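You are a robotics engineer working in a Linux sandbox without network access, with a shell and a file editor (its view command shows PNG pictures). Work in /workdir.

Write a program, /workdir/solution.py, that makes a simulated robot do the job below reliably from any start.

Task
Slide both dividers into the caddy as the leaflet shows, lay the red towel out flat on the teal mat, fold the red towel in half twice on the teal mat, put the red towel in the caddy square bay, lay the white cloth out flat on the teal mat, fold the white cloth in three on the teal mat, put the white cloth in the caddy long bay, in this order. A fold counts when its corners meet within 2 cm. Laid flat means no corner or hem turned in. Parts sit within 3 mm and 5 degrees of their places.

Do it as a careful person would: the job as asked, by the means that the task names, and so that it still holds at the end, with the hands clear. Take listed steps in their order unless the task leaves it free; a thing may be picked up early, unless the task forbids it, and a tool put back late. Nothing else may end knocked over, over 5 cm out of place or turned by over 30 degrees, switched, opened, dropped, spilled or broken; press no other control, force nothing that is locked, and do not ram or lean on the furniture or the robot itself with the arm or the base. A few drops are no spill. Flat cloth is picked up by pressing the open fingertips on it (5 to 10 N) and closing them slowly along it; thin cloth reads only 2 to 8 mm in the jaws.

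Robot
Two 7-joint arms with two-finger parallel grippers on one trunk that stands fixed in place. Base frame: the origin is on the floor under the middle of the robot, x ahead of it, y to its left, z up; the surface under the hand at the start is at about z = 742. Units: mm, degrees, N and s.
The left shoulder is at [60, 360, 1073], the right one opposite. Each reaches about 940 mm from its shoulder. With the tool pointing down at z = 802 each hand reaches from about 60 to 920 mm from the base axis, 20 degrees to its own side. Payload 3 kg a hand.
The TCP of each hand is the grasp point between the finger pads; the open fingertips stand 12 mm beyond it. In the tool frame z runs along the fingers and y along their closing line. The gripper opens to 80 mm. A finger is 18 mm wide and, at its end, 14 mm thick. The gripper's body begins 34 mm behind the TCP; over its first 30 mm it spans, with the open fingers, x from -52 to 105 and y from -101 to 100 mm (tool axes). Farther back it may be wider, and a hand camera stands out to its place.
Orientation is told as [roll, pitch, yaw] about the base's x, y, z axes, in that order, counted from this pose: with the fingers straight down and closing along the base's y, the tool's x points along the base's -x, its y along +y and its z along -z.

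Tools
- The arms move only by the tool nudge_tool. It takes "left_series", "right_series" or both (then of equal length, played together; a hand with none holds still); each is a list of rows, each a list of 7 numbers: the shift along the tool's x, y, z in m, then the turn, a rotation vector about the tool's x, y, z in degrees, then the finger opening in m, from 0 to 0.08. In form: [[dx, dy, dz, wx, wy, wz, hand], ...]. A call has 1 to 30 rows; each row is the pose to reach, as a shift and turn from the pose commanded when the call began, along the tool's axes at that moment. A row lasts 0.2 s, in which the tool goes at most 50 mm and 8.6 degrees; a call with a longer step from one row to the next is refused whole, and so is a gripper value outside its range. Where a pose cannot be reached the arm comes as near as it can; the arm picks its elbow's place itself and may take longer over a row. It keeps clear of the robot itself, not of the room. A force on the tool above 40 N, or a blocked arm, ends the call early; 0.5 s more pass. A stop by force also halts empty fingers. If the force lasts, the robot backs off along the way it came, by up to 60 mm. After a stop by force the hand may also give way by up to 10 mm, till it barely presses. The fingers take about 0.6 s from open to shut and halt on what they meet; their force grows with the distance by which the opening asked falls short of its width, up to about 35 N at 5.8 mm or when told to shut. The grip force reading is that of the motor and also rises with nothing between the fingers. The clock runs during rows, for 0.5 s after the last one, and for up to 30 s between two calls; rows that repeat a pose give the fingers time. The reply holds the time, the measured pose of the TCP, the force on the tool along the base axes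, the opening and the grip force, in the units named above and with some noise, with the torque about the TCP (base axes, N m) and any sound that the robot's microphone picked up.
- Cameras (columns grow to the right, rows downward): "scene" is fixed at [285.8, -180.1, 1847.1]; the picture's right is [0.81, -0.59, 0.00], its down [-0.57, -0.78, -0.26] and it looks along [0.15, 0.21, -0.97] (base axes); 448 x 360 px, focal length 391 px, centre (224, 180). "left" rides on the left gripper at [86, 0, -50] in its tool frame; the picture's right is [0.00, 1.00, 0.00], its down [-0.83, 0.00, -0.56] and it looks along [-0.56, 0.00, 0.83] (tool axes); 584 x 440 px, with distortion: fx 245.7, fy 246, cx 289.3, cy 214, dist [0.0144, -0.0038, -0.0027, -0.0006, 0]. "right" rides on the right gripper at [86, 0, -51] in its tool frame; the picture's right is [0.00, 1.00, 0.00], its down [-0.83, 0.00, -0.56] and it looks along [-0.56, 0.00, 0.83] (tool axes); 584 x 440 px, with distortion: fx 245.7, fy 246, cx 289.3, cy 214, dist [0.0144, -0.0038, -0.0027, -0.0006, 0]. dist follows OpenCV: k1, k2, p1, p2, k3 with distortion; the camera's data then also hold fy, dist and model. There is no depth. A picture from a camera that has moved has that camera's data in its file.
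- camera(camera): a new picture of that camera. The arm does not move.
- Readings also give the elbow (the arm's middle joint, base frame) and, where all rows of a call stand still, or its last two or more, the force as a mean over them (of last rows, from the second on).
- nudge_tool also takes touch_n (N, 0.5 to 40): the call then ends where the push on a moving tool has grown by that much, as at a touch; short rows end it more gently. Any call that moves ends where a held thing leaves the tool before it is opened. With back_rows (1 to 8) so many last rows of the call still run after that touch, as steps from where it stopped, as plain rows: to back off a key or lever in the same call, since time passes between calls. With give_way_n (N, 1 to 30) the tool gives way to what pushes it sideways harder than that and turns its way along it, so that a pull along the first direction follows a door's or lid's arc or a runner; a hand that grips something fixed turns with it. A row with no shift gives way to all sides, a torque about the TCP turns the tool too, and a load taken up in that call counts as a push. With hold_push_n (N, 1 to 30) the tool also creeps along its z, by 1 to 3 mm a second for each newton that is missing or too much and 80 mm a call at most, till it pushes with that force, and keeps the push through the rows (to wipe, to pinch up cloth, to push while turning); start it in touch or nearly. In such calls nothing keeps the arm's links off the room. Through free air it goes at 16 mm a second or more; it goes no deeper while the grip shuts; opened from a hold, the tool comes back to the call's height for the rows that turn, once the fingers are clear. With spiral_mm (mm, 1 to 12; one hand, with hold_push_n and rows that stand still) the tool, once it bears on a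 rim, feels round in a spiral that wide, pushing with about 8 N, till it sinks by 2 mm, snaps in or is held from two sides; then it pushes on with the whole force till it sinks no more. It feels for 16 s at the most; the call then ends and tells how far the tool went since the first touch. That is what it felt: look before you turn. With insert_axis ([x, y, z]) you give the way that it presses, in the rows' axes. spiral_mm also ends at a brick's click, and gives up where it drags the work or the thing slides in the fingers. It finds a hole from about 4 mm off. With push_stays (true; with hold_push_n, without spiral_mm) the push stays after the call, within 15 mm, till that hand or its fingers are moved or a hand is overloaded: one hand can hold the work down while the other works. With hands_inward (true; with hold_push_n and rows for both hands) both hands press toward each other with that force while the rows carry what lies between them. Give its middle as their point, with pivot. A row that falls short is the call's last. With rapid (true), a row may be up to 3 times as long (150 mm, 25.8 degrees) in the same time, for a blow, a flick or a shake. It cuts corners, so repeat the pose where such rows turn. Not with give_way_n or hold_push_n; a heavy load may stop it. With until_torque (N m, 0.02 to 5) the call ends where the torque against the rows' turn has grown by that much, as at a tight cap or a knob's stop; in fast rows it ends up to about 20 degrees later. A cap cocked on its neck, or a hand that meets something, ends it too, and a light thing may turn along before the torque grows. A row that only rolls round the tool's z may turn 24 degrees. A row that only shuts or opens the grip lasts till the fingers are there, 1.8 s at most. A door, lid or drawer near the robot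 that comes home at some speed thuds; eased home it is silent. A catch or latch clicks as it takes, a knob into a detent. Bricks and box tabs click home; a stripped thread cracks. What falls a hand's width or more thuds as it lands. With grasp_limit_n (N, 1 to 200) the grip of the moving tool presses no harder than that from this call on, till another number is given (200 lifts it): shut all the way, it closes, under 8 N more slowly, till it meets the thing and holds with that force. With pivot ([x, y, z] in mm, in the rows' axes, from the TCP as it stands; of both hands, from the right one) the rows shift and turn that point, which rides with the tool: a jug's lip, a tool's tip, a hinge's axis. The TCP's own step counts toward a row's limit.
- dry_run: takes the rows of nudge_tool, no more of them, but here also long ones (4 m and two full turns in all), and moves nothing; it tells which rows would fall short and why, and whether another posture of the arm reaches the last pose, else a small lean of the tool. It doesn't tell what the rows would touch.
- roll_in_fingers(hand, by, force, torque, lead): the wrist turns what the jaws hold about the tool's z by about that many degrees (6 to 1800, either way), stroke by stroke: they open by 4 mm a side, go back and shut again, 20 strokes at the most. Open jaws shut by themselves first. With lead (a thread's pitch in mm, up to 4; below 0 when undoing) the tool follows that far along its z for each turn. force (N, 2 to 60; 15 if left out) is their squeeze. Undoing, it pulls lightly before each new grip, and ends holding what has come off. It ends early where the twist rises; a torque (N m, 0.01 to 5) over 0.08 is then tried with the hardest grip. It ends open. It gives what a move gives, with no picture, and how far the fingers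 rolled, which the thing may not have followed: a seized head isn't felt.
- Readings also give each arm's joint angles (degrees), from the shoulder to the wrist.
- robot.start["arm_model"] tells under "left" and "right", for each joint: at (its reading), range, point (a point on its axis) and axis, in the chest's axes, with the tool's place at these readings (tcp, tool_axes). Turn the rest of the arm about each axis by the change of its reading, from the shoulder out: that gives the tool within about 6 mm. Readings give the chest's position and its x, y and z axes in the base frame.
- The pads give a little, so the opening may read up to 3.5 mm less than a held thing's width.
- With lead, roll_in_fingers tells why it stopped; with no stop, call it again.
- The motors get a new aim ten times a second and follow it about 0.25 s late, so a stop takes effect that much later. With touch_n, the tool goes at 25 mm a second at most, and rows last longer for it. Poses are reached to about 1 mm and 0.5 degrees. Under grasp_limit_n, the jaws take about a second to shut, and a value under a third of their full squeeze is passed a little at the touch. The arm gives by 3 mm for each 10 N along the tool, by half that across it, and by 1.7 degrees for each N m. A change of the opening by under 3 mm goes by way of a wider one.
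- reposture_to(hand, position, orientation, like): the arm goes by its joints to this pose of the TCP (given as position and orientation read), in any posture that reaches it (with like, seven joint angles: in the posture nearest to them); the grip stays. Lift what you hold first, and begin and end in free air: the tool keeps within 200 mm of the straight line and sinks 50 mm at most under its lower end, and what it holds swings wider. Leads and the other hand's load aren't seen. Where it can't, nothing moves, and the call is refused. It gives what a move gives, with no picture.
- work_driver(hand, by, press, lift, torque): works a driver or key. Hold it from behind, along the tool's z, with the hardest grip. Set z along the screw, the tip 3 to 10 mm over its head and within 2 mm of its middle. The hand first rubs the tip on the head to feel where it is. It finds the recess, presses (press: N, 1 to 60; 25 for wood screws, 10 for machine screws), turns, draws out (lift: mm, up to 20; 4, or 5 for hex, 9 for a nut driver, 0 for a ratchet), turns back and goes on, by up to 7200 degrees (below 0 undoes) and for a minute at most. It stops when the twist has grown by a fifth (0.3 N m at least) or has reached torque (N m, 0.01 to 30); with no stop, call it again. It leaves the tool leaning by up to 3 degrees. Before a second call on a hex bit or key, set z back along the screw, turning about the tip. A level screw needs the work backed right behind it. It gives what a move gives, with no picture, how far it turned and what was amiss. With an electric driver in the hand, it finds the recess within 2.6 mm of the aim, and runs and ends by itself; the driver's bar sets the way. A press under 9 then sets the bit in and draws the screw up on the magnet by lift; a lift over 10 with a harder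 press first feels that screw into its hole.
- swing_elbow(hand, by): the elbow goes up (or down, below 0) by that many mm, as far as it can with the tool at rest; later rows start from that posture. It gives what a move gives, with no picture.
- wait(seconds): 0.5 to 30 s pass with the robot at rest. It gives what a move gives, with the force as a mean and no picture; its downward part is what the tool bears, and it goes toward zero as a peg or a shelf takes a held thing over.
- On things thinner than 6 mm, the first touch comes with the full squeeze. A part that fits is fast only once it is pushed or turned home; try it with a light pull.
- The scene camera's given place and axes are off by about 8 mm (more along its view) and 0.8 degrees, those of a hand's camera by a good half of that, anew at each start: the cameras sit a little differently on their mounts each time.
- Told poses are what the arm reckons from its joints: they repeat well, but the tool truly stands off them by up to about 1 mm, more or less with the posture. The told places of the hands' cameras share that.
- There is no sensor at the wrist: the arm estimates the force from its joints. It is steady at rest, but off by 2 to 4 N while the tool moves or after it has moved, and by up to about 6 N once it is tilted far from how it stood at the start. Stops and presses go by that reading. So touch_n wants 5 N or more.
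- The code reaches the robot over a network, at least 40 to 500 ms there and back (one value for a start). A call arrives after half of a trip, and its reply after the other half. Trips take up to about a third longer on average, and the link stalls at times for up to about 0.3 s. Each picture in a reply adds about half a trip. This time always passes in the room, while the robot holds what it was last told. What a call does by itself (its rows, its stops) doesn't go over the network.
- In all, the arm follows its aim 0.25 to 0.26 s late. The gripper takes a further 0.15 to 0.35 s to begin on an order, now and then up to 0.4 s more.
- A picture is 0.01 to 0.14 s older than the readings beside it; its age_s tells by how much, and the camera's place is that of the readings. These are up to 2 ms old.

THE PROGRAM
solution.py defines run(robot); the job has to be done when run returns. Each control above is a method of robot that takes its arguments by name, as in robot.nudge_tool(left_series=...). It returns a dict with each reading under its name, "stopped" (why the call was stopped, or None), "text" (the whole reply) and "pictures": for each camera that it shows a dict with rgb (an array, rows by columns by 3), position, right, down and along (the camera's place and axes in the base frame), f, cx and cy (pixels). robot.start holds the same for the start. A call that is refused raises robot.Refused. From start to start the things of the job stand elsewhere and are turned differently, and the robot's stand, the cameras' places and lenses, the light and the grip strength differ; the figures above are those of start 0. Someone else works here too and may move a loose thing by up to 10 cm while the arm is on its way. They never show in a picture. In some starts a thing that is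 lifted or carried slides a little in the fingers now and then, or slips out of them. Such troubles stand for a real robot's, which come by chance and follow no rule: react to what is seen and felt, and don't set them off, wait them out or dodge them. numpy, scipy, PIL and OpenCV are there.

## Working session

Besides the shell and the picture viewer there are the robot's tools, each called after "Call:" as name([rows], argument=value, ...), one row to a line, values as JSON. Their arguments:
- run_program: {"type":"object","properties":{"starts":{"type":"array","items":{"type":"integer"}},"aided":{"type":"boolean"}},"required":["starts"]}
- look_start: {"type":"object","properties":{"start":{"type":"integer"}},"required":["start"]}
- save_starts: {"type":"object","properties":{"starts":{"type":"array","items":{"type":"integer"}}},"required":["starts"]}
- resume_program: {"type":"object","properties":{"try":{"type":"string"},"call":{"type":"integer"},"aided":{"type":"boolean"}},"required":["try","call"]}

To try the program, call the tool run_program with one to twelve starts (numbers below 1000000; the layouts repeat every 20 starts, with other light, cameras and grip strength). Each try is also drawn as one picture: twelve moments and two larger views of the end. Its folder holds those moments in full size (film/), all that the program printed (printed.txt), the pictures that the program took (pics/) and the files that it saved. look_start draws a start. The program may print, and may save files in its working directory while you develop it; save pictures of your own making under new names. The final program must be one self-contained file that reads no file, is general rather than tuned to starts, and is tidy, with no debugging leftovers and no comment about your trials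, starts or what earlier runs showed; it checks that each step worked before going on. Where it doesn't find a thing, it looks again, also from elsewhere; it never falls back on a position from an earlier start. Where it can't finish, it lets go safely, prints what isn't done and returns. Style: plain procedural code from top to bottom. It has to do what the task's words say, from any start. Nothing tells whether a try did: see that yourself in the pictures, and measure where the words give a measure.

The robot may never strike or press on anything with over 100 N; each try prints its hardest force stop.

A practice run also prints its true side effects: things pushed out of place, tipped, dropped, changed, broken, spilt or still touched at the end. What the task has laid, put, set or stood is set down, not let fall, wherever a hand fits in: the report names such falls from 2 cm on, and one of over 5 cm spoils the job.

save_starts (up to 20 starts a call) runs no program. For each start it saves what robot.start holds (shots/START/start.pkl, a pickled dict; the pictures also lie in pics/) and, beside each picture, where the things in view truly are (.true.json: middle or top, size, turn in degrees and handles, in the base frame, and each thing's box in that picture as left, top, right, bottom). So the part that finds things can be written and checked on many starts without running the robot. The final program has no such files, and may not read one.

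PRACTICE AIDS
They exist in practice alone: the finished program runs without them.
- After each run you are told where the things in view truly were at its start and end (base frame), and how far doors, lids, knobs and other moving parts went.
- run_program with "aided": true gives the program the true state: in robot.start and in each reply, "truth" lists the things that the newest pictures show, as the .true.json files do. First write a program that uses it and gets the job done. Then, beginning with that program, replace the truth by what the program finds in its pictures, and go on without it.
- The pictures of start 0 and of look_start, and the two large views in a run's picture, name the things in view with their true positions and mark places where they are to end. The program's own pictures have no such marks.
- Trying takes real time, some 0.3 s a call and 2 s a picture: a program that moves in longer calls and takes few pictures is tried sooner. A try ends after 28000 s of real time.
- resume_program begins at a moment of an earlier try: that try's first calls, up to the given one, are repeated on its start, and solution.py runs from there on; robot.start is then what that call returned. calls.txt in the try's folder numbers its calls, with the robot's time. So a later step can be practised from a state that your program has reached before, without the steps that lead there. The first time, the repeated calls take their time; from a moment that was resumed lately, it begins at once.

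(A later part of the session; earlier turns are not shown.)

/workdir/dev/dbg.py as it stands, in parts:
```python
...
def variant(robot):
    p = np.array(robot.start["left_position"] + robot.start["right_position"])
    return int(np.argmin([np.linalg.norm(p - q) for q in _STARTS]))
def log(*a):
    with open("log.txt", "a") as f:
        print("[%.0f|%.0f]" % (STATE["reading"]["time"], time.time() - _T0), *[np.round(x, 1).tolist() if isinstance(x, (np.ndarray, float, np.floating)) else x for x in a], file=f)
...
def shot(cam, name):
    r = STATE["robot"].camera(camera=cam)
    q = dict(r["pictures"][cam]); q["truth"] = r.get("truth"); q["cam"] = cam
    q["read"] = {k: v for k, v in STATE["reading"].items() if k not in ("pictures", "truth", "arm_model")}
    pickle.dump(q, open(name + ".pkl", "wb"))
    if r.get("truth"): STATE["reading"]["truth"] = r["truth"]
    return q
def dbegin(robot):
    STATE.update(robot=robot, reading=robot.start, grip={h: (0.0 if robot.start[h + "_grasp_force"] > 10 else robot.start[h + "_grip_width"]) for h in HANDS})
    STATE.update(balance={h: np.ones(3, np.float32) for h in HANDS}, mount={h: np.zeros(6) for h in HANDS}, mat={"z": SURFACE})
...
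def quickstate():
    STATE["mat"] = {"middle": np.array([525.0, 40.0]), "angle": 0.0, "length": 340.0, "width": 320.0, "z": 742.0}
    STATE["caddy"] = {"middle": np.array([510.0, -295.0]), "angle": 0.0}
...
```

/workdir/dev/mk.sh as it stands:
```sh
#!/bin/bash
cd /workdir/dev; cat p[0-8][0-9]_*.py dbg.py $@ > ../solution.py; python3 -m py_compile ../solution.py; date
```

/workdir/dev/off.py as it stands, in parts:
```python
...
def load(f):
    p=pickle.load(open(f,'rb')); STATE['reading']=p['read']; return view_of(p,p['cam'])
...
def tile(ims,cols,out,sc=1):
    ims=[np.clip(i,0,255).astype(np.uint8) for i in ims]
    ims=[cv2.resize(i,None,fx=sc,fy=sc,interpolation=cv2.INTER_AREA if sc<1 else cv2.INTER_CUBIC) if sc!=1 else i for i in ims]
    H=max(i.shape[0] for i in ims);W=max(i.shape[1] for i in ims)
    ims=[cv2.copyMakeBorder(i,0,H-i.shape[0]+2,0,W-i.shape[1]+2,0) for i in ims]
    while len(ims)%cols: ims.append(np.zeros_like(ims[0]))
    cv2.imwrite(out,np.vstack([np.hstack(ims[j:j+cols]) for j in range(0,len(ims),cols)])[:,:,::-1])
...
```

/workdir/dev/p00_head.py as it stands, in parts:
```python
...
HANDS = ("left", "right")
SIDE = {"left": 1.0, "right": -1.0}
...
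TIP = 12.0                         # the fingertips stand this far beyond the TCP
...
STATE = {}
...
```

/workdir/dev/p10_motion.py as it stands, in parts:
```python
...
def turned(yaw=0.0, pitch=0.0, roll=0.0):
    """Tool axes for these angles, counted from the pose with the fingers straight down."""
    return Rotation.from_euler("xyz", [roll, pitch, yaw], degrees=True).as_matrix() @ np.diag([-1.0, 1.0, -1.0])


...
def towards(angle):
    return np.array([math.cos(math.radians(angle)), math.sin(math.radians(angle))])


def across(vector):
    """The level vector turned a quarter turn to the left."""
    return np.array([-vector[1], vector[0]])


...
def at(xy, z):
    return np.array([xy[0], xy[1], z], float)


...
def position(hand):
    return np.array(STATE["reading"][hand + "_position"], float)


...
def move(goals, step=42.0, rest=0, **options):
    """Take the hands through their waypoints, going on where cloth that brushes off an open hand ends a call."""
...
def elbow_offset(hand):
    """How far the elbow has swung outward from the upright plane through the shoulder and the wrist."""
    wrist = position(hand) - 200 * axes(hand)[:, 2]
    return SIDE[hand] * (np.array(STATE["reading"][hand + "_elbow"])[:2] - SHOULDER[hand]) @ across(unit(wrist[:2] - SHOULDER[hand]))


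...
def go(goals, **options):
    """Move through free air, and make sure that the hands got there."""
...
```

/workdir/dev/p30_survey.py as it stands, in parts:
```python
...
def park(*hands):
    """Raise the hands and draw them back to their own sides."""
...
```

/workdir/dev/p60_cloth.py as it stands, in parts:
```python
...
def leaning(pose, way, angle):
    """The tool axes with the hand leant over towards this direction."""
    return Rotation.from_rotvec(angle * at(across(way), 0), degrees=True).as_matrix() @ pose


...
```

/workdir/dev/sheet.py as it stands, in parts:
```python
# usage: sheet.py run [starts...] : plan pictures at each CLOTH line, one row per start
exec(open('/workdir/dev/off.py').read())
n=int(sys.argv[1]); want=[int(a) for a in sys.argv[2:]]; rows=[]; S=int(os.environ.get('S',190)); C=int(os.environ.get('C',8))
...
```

View /workdir/v/a.png

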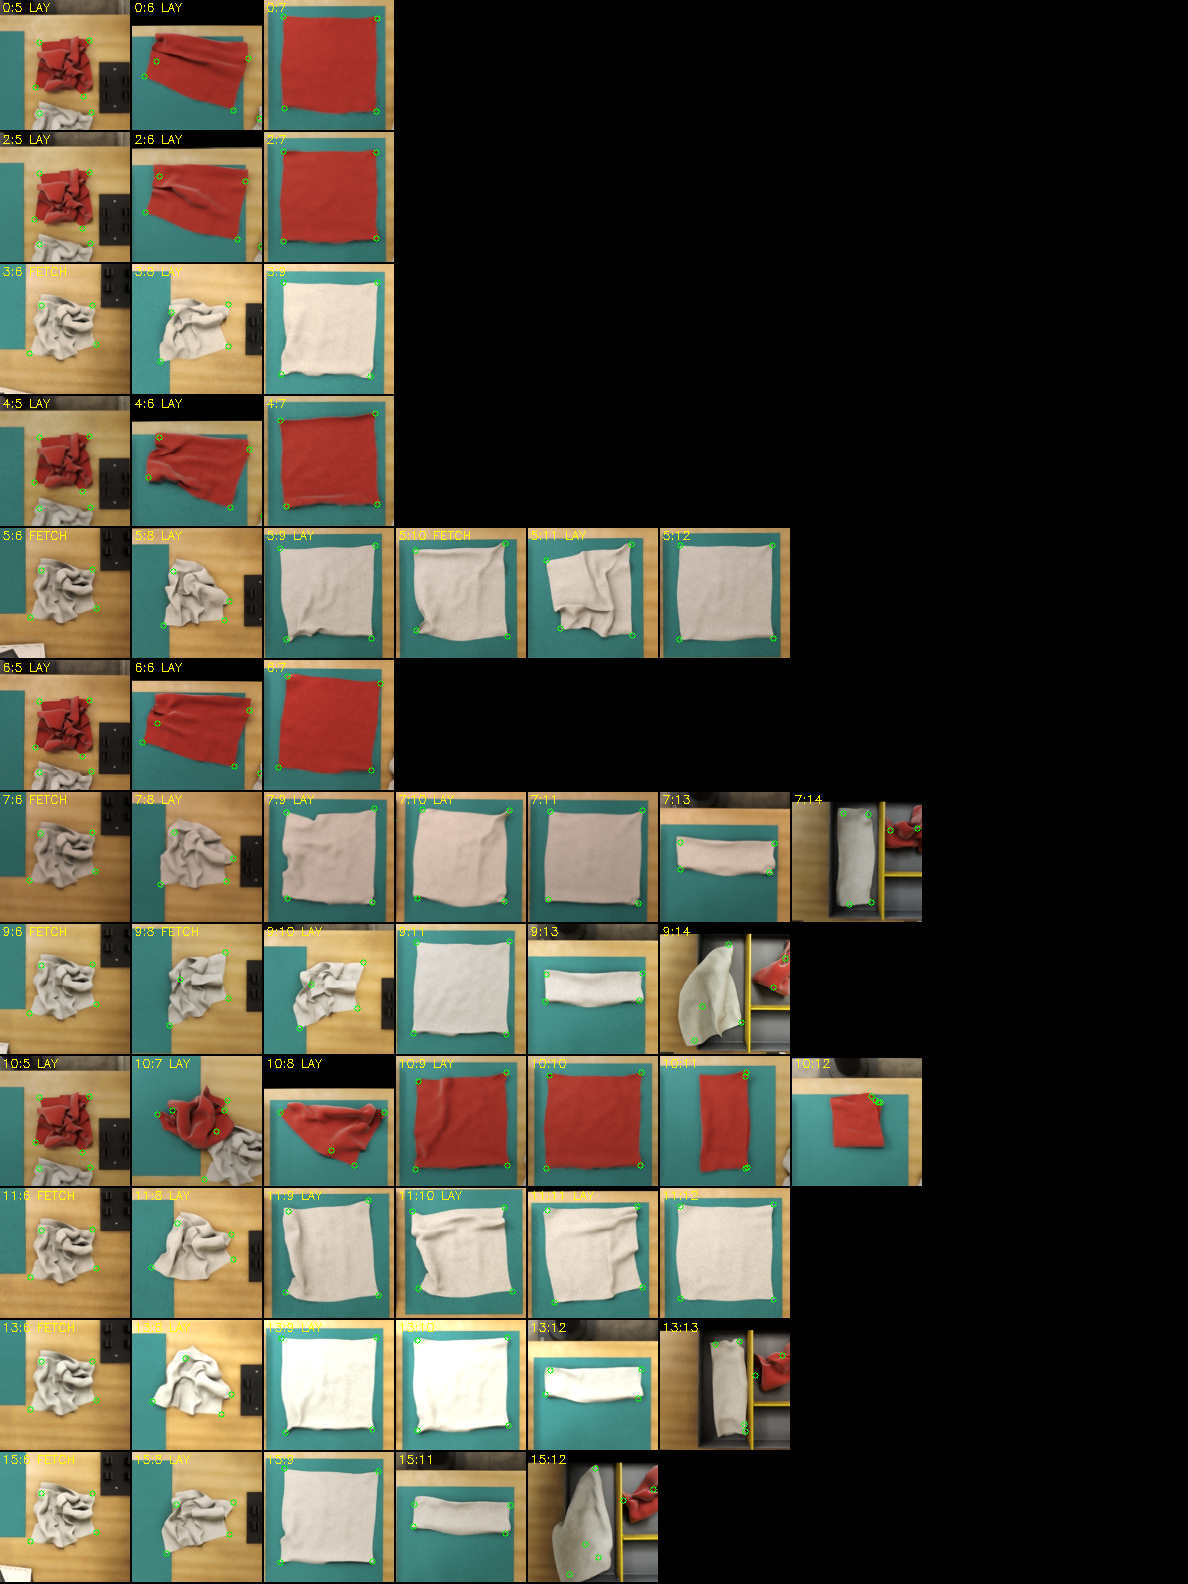

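```bash
cd /workdir; ls runs/024_start13 runs/024_start13/film runs/024_start10 | tr '\n' ' '; cat > /tmp/t.py <<'E'
exec(open('/workdir/dev/off.py').read())
ims=[]
for a in sys.argv[1:]:
    for f in sorted(glob.glob('runs/'+a)):
        if f.endswith('.pkl'): im=np.array(pickle.load(open(f,'rb'))['rgb'])
        else: im=cv2.imread(f)[:,:,::-1]
        im=cv2.resize(np.ascontiguousarray(im),(int(os.environ.get('W',390)),int(int(os.environ.get('W',390))*im.shape[0]/im.shape[1])),interpolation=cv2.INTER_AREA)
        cv2.putText(im,f.split('start')[1][:22],(2,12),0,0.45,(255,255,0),1); ims.append(im)
tile(ims,int(os.environ.get('C',3)),'v/b.png')
E
python3 /tmp/t.py '024_start7/t_*' '024_start13/t_*' '024_start10/t_*'
```

```text
runs/024_start10: calls.txt film film.png log.txt pics printed.txt solution.py t_0407_fold.pkl v001.pkl v002.pkl v003.pkl v004.pkl v005.pkl v006.pkl v007.pkl v008.pkl v009.pkl v010.pkl v011.pkl v012.pkl  runs/024_start13: calls.txt film film.png log.txt pics printed.txt solution.py t_0268_fold.pkl t_0304_hang.pkl t_0316_stow.pkl v001.pkl v002.pkl v003.pkl v004.pkl v005.pkl v006.pkl v007.pkl v008.pkl v009.pkl v010.pkl v011.pkl v012.pkl v013.pkl  runs/024_start13/film: 00_0s.png 01_21s.png 02_39s.png 03_66s.png 04_89s.png 05_110s.png 06_137s.png 07_161s.png 08_190s.png 09_238s.png 10_281s.png 11_325s.png 
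```

View /workdir/v/b.png

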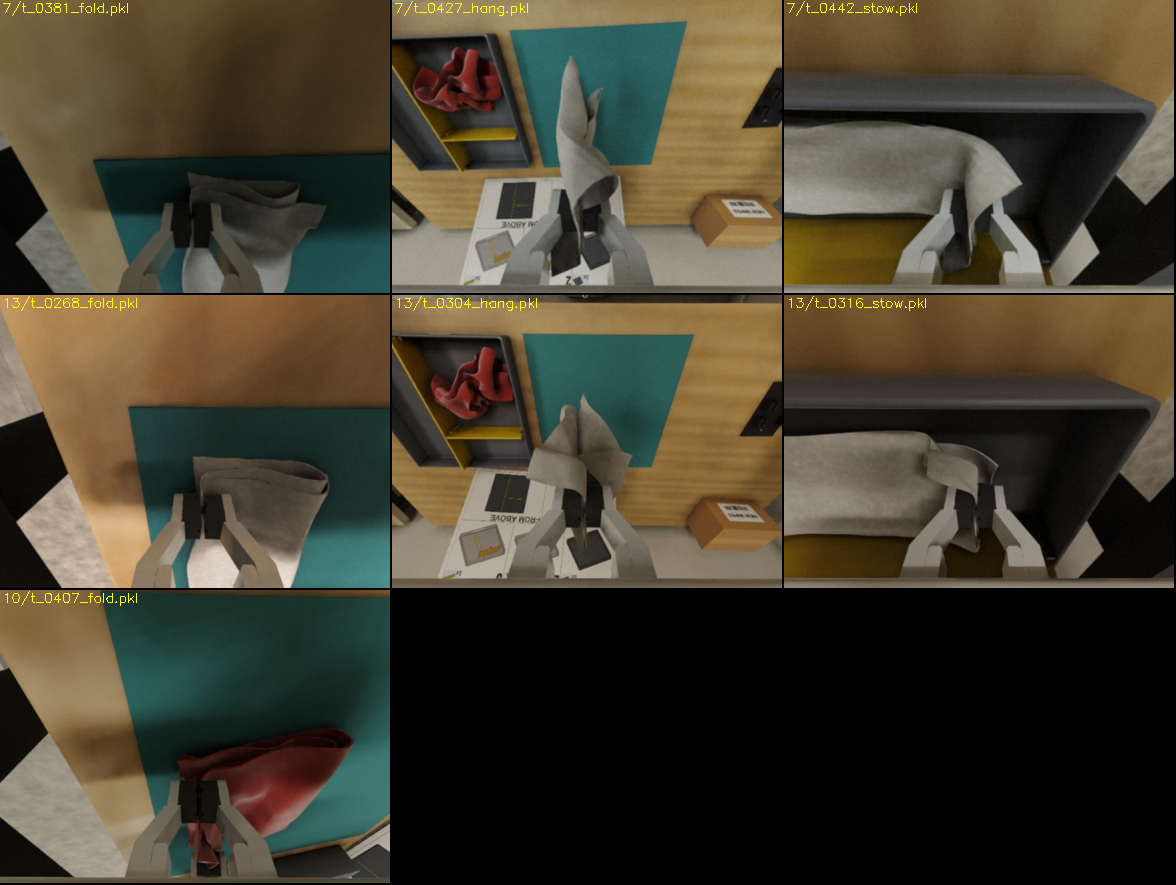

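```bash
cd /workdir/dev; cat > e22.py <<'E'
def pair(mid, gap, h, turn, ll, rl, lo=0, ro=0):
    a=across(towards(turn)); w=towards(turn); out={}
    for hand,lean,o in (('left',ll,lo),('right',rl,ro)):
        pose=leaning(leaning(turned(turn-90*SIDE[hand]), w, lean), SIDE[hand]*a, o)
        out[hand]=(at(mid+SIDE[hand]*gap/2*a, 742+h)-TIP*pose[:,2], pose)
    return out
def rep(tag,goals):
    log(tag,*[(h[0],int(np.linalg.norm(position(h)-goals[h][0])),[int(a) for a in STATE['reading'][h+'_joint angles']],int(elbow_offset(h))) for h in HANDS], STATE['reading']['stopped'] or '', 'MEET' if 'meet' in STATE['reading']['text'] else '', 'REACH' if 'reach' in STATE['reading']['text'] else '')
def run(robot):
    dbegin(robot); v=variant(robot); quickstate()
    for ll,rl,lo,ro,sw in [[(10,0,0,0,0),(10,-12,0,0,0),(10,0,0,0,-60)],[(14,-12,0,0,-60),(14,-12,5,5,-120),(6,0,0,0,-120)]][v%2]:
        park(*HANDS); log('----',ll,rl,lo,ro,sw)
        g=pair(np.array([460.0,50]),215,150,0,0,0); go(g)
        for k,(mid,turn) in enumerate((((470,-100),10),((490,-230),35),((505,-330),60),((510,-380),80),((510,-410),90))):
            g=pair(np.array(mid,float),215,130,turn,ll*(k+1)/5,rl*(k+1)/5,lo,ro); move(g); rep(f'{mid} {turn}',g)
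            if k==1 and sw:
                STATE['reading']=robot.swing_elbow(hand='right',by=sw); rep('sw',g)
        g=pair(np.array((510,-410.0)),215,60,90,ll,rl,lo,ro); move(g); rep('low',g)
        g=pair(np.array((510,-365.0)),215,45,90,ll/2,rl/2,lo,ro); move(g); rep('end',g)
        shot('scene','t_%d_%d_%d'%(ll,rl,sw))
        g=pair(np.array((510,-365.0)),215,130,90,ll/2,rl/2,lo,ro); move(g)
        g=pair(np.array((490,-230.0)),215,150,35,0,0); move(g)
        g=pair(np.array([460.0,50]),260,180,0,0,0); move(g)
E
./mk.sh e22.py
```

```text
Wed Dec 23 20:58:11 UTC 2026
```

Call:
run_program(starts=[0,3])

```text
start 0: the program ran to its end; ended at 99 s after 43 calls; force stops 0; side effects: none; picture: runs/025_start0/film.png
truly, at the start (base frame, mm): long divider middle [510.0, 476.0, 769.0], turned -90.0 degrees; short divider middle [510.0, 417.0, 769.0], turned -90.0 degrees; red towel middle [449.0, 309.0, 756.0], its own corners [[382.0, 377.0, 753.0], [386.0, 242.0, 742.0], [508.0, 230.0, 749.0], [533.0, 359.0, 741.0]], 31% lying open; teal mat top [525.0, 40.0, 742.0], turned -90.0 degrees; caddy square bay top [457.0, -232.0, 744.0], turned -90.0 degrees; white cloth middle [624.0, 300.0, 755.0], its own corners [[575.0, 381.0, 741.0], [577.0, 242.0, 741.0], [705.0, 211.0, 741.0], [681.0, 391.0, 741.0]], 36% lying open; caddy long bay top [510.0, -382.0, 744.0], turned -90.0 degrees; caddy middle [510.0, -295.0, 760.0], turned -90.0 degrees; leaflet middle [883.0, -29.0, 873.0], turned -98.0 degrees
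truly, at the end (base frame, mm): long divider middle [510.0, 476.0, 769.0], turned -90.0 degrees; short divider middle [510.0, 417.0, 769.0], turned -90.0 degrees; red towel middle [449.0, 309.0, 756.0], its own corners [[382.0, 377.0, 753.0], [386.0, 242.0, 742.0], [508.0, 230.0, 749.0], [533.0, 359.0, 741.0]], 31% lying open; teal mat top [525.0, 40.0, 742.0], turned -90.0 degrees; caddy square bay top [457.0, -232.0, 744.0], turned -90.0 degrees; white cloth middle [624.0, 300.0, 755.0], its own corners [[575.0, 381.0, 741.0], [577.0, 242.0, 741.0], [705.0, 211.0, 741.0], [681.0, 391.0, 741.0]], 36% lying open; caddy long bay top [510.0, -382.0, 744.0], turned -90.0 degrees; caddy middle [510.0, -295.0, 760.0], turned -90.0 degrees; leaflet middle [883.0, -29.0, 873.0], turned -98.0 degrees

start 3: the program ran to its end; ended at 82 s after 45 calls; force stops 0; side effects: none; picture: runs/025_start3/film.png
truly, at the start (base frame, mm): long divider middle [510.0, 476.0, 769.0], turned -90.0 degrees; short divider middle [510.0, 417.0, 769.0], turned -90.0 degrees; red towel middle [449.0, 309.0, 756.0], its own corners [[382.0, 377.0, 753.0], [386.0, 242.0, 742.0], [508.0, 230.0, 749.0], [533.0, 359.0, 741.0]], 31% lying open; teal mat top [525.0, 40.0, 742.0], turned -90.0 degrees; caddy square bay top [457.0, -232.0, 744.0], turned -90.0 degrees; white cloth middle [624.0, 300.0, 755.0], its own corners [[575.0, 381.0, 741.0], [577.0, 242.0, 741.0], [705.0, 211.0, 741.0], [681.0, 391.0, 741.0]], 36% lying open; caddy long bay top [510.0, -382.0, 744.0], turned -90.0 degrees; caddy middle [510.0, -295.0, 760.0], turned -90.0 degrees; leaflet middle [865.0, 2.0, 873.0], turned -102.0 degrees; stock carton middle [915.0, 500.0, 795.0], turned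 -94.0 degrees
truly, at the end (base frame, mm): long divider middle [510.0, 476.0, 769.0], turned -90.0 degrees; short divider middle [510.0, 417.0, 769.0], turned -90.0 degrees; red towel middle [449.0, 309.0, 756.0], its own corners [[382.0, 377.0, 753.0], [386.0, 242.0, 742.0], [508.0, 230.0, 749.0], [533.0, 359.0, 741.0]], 31% lying open; teal mat top [525.0, 40.0, 742.0], turned -90.0 degrees; white cloth middle [624.0, 300.0, 755.0], its own corners [[575.0, 381.0, 741.0], [577.0, 242.0, 741.0], [705.0, 211.0, 741.0], [681.0, 391.0, 741.0]], 36% lying open; caddy middle [510.0, -295.0, 760.0], turned -90.0 degrees; leaflet middle [865.0, 2.0, 873.0], turned -102.0 degrees
```

```bash
cd /workdir; for d in runs/025_*; do grep -v swung $d/log.txt | cut -d' ' -f2- | tr -d "',()" | cut -c1-150; done
```

```text
---- 10 0 0 0 0
470 -100 10 l 0 [31 14 10 131 -1 36 -36] 13 r 0 [12 3 7 146 0 29 -79] 3   
490 -230 35 l 0 [43 26 10 111 0 42 -2] 19 r 0 [2 9 2 138 0 32 -119] 1   
505 -330 60 l 72 [48 33 9 100 0 45 12] 19 r 29 [-2 12 2 133 -1 34 -139] 3  MEET REACH
510 -380 80 l 134 [50 36 8 96 0 46 18] 17 r 37 [-4 14 3 131 -1 34 -149] 5  MEET REACH
510 -410 90 l 166 [51 37 7 92 0 47 22] 16 r 35 [-6 14 4 129 -2 35 -157] 6  MEET REACH
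low l 173 [52 38 7 91 0 47 23] 15 r 70 [-7 16 4 129 -2 34 -160] 6  MEET REACH
end l 137 [52 39 7 90 0 47 25] 15 r 74 [-74 57 76 123 -67 62 -121] 239  MEET REACH
---- 10 -12 0 0 0
470 -100 10 l 1 [29 14 12 131 -1 36 -37] 15 r 1 [12 3 7 147 -1 26 -78] 2   
490 -230 35 l 0 [41 27 11 111 -2 42 -1] 23 r 1 [0 8 4 141 4 26 -124] 1   
505 -330 60 l 69 [47 33 10 100 -1 45 13] 22 r 29 [-6 11 5 136 8 28 -149] 2  MEET REACH
510 -380 80 l 122 [50 37 9 93 0 47 21] 20 r 37 [-9 13 6 133 10 30 -160] 3  MEET REACH
510 -410 90 l 147 [52 40 8 88 0 48 27] 18 r 36 [-11 14 8 131 11 31 -170] 5  MEET REACH
low l 6 [64 78 2 30 2 61 62] 0 r 0 [-20 27 12 123 11 31 -198] 21   REACH
end l 0 [63 67 0 51 1 56 63] 0 r 0 [-9 28 7 124 5 27 -187] 13   
STOP stopped in row 5 left hand: the arm was blocked arm near the other arm; the commanded pose is now the measured one
---- 10 0 0 0 -60
470 -100 10 l 0 [29 14 12 130 -2 36 -37] 15 r 1 [13 4 6 146 -1 29 -79] 2   
490 -230 35 l 0 [42 27 11 110 -2 42 0] 22 r 0 [2 9 2 138 0 32 -120] 1   
sw l 0 [42 27 11 111 -2 42 0] 22 r 1 [-72 37 75 134 -52 47 -84] 185   
505 -330 60 l 0 [53 42 8 85 0 50 29] 17 r 0 [-72 45 72 125 -56 54 -115] 201   
510 -380 80 l 0 [60 56 4 61 1 56 52] 5 r 0 [-72 49 72 121 -58 58 -136] 207   
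510 -410 90 l 29 [62 60 3 53 1 58 56] 4 r 2 [-73 50 73 120 -60 58 -144] 213  MEET REACH
low l 9 [72 82 -26 26 32 66 58] -3 r 0 [-70 61 68 118 -71 59 -142] 233   REACH
end l 0 [72 68 -15 52 19 56 57] -24 r 0 [-65 61 66 118 -73 57 -137] 233   
---- 14 -12 0 0 -60
470 -100 10 l 0 [28 14 13 130 -1 37 -37] 17 r 0 [12 3 7 147 0 26 -79] 2   
490 -230 35 l 0 [40 27 13 110 0 42 -2] 25 r 0 [1 8 3 141 4 25 -123] 1   
sw l 1 [40 27 13 111 0 42 -2] 25 r 0 [-74 35 75 137 -53 40 -84] 182   
505 -330 60 l 1 [51 42 9 86 1 48 28] 19 r 0 [-76 46 73 127 -55 48 -118] 210   
510 -380 80 l 1 [59 53 5 66 3 50 50] 8 r 0 [-77 54 74 122 -55 53 -141] 224   
510 -410 90 l 0 [63 65 3 45 3 56 62] 1 r 0 [-78 57 75 120 -54 57 -154] 230   
low l 0 [63 73 3 42 3 51 62] 1 r 0 [-73 62 66 118 -60 51 -152] 231   
end l 0 [63 65 1 57 1 51 62] 1 r 0 [-65 59 63 119 -65 50 -142] 223   
---- 14 -12 5 5 -120
470 -100 10 l 1 [27 13 13 133 4 31 -43] 13 r 1 [10 3 8 148 9 25 -89] 0   
490 -230 35 l 0 [41 25 11 115 1 35 -4] 20 r 0 [0 8 4 139 11 31 -131] 0   
sw l 0 [41 25 11 115 1 35 -5] 20 r 0 [-78 52 80 134 -61 53 -81] 241   
505 -330 60 l 0 [55 39 6 91 1 40 28] 11 r 0 [-79 60 78 123 -61 60 -116] 247   
510 -380 80 l 0 [63 51 0 70 2 46 51] 0 r 0 [-77 64 78 117 -60 66 -138] 244   
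510 -410 90 l 0 [66 62 -1 52 3 50 64] -3 r 0 [-77 66 79 115 -58 69 -151] 244   
low l 0 [66 70 -1 48 3 46 63] -1 r 0 [-74 70 71 114 -64 64 -150] 245   
end l 0 [67 63 -3 61 1 47 64] -5 r 0 [-67 69 69 115 -69 63 -142] 243   
---- 6 0 0 0 -120
470 -100 10 l 0 [29 14 12 131 -3 35 -35] 15 r 1 [11 4 7 145 0 30 -80] 3   
490 -230 35 l 0 [42 26 11 111 -4 42 1] 22 r 0 [1 9 3 138 -1 32 -119] 2   
sw l 0 [42 26 11 111 -4 42 0] 22 r 0 [-75 52 81 133 -65 59 -77] 242   
505 -330 60 l 1 [54 42 7 83 -2 51 31] 16 r 0 [-76 58 79 124 -67 64 -110] 243   
510 -380 80 l 1 [61 58 3 56 0 61 53] 5 r 0 [-75 61 79 120 -69 67 -132] 244   
510 -410 90 l 34 [62 62 3 48 0 64 57] 3 r 3 [-76 62 79 119 -69 68 -140] 245  MEET REACH
low l 67 [63 65 3 44 0 65 58] 2 r 52 [-75 63 77 119 -71 67 -140] 246  MEET REACH
end l 58 [63 65 3 46 0 63 59] 3 r 75 [-75 63 77 119 -71 66 -140] 247  MEET REACH
```

```bash
cd /workdir; for s in 7 9 10 13 15; do echo "= $s"; grep -E "pinched|raised" runs/024_start$s/log.txt | tail -$([ $s = 10 ] && echo 8 || echo 2) | cut -c1-120; done; cat runs/02[34]_*/log.txt | grep raised | awk '{k=$NF; for(i=3;i<NF;i++){b=($i<0.8)?"0":($i<1.5)?"1":($i<4)?"2-4":($i<8)?"4-8":">8"; c[k" "b]++}} END{for(x in c) print x,c[x]}' | sort; python3 /tmp/t.py '024_start9/t_*' '024_start15/t_*'
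```

```text
= 7
[421|899] pinched r: [447.6, 147.8, 755.8] [-2.6, 0.0, -2.7] F[-0.9, 5.9, 8.8] w3.2 g42.0 
[423|907] raised 3.2 edge
= 9
[300|677] pinched r: [438.8, 171.0, 756.1] [2.5, -0.4, 88.5] F[7.6, -1.4, 9.8] w12.2 g24.2 
[302|682] raised 11.7 edge
= 10
[382|865] pinched r: [611.8, 10.5, 756.5] [3.1, -0.3, 90.4] F[3.3, 1.0, 9.0] w4.4 g6.0 
[384|870] raised 2.1 edge
[401|915] pinched l: [605.8, 109.7, 756.2] [-2.6, -0.2, -89.3] F[6.2, -0.6, 8.1] w4.8 g7.4 
[403|922] raised 2.3 edge
[438|1001] pinched r: [461.3, 11.1, 761.5] [3.3, -0.1, 93.6] F[1.0, 0.4, 12.6] w3.1 g31.2 
[440|1007] raised 3.1 edge
[456|1058] pinched l: [462.3, 115.0, 757.4] [-2.9, 0.3, -86.5] F[3.5, 2.2, 7.8] w0.8 g0.0 
[458|1064] raised 1.3 edge
= 13
[298|667] pinched r: [428.0, 130.6, 756.3] [-2.9, 0.0, 0.8] F[-1.6, 1.3, 8.4] w3.0 g44.9 
[300|674] raised 3.0 edge
= 15
[274|604] pinched r: [441.7, 164.7, 756.0] [2.8, -0.2, 85.8] F[6.9, 0.0, 9.1] w12.2 g22.3 
[276|609] raised 12.2 edge
edge 0 3
edge 1 2
edge 2-4 103
edge 4-8 5
edge >8 3
face 0 1
face 2-4 46
face 4-8 17
face >8 4
```

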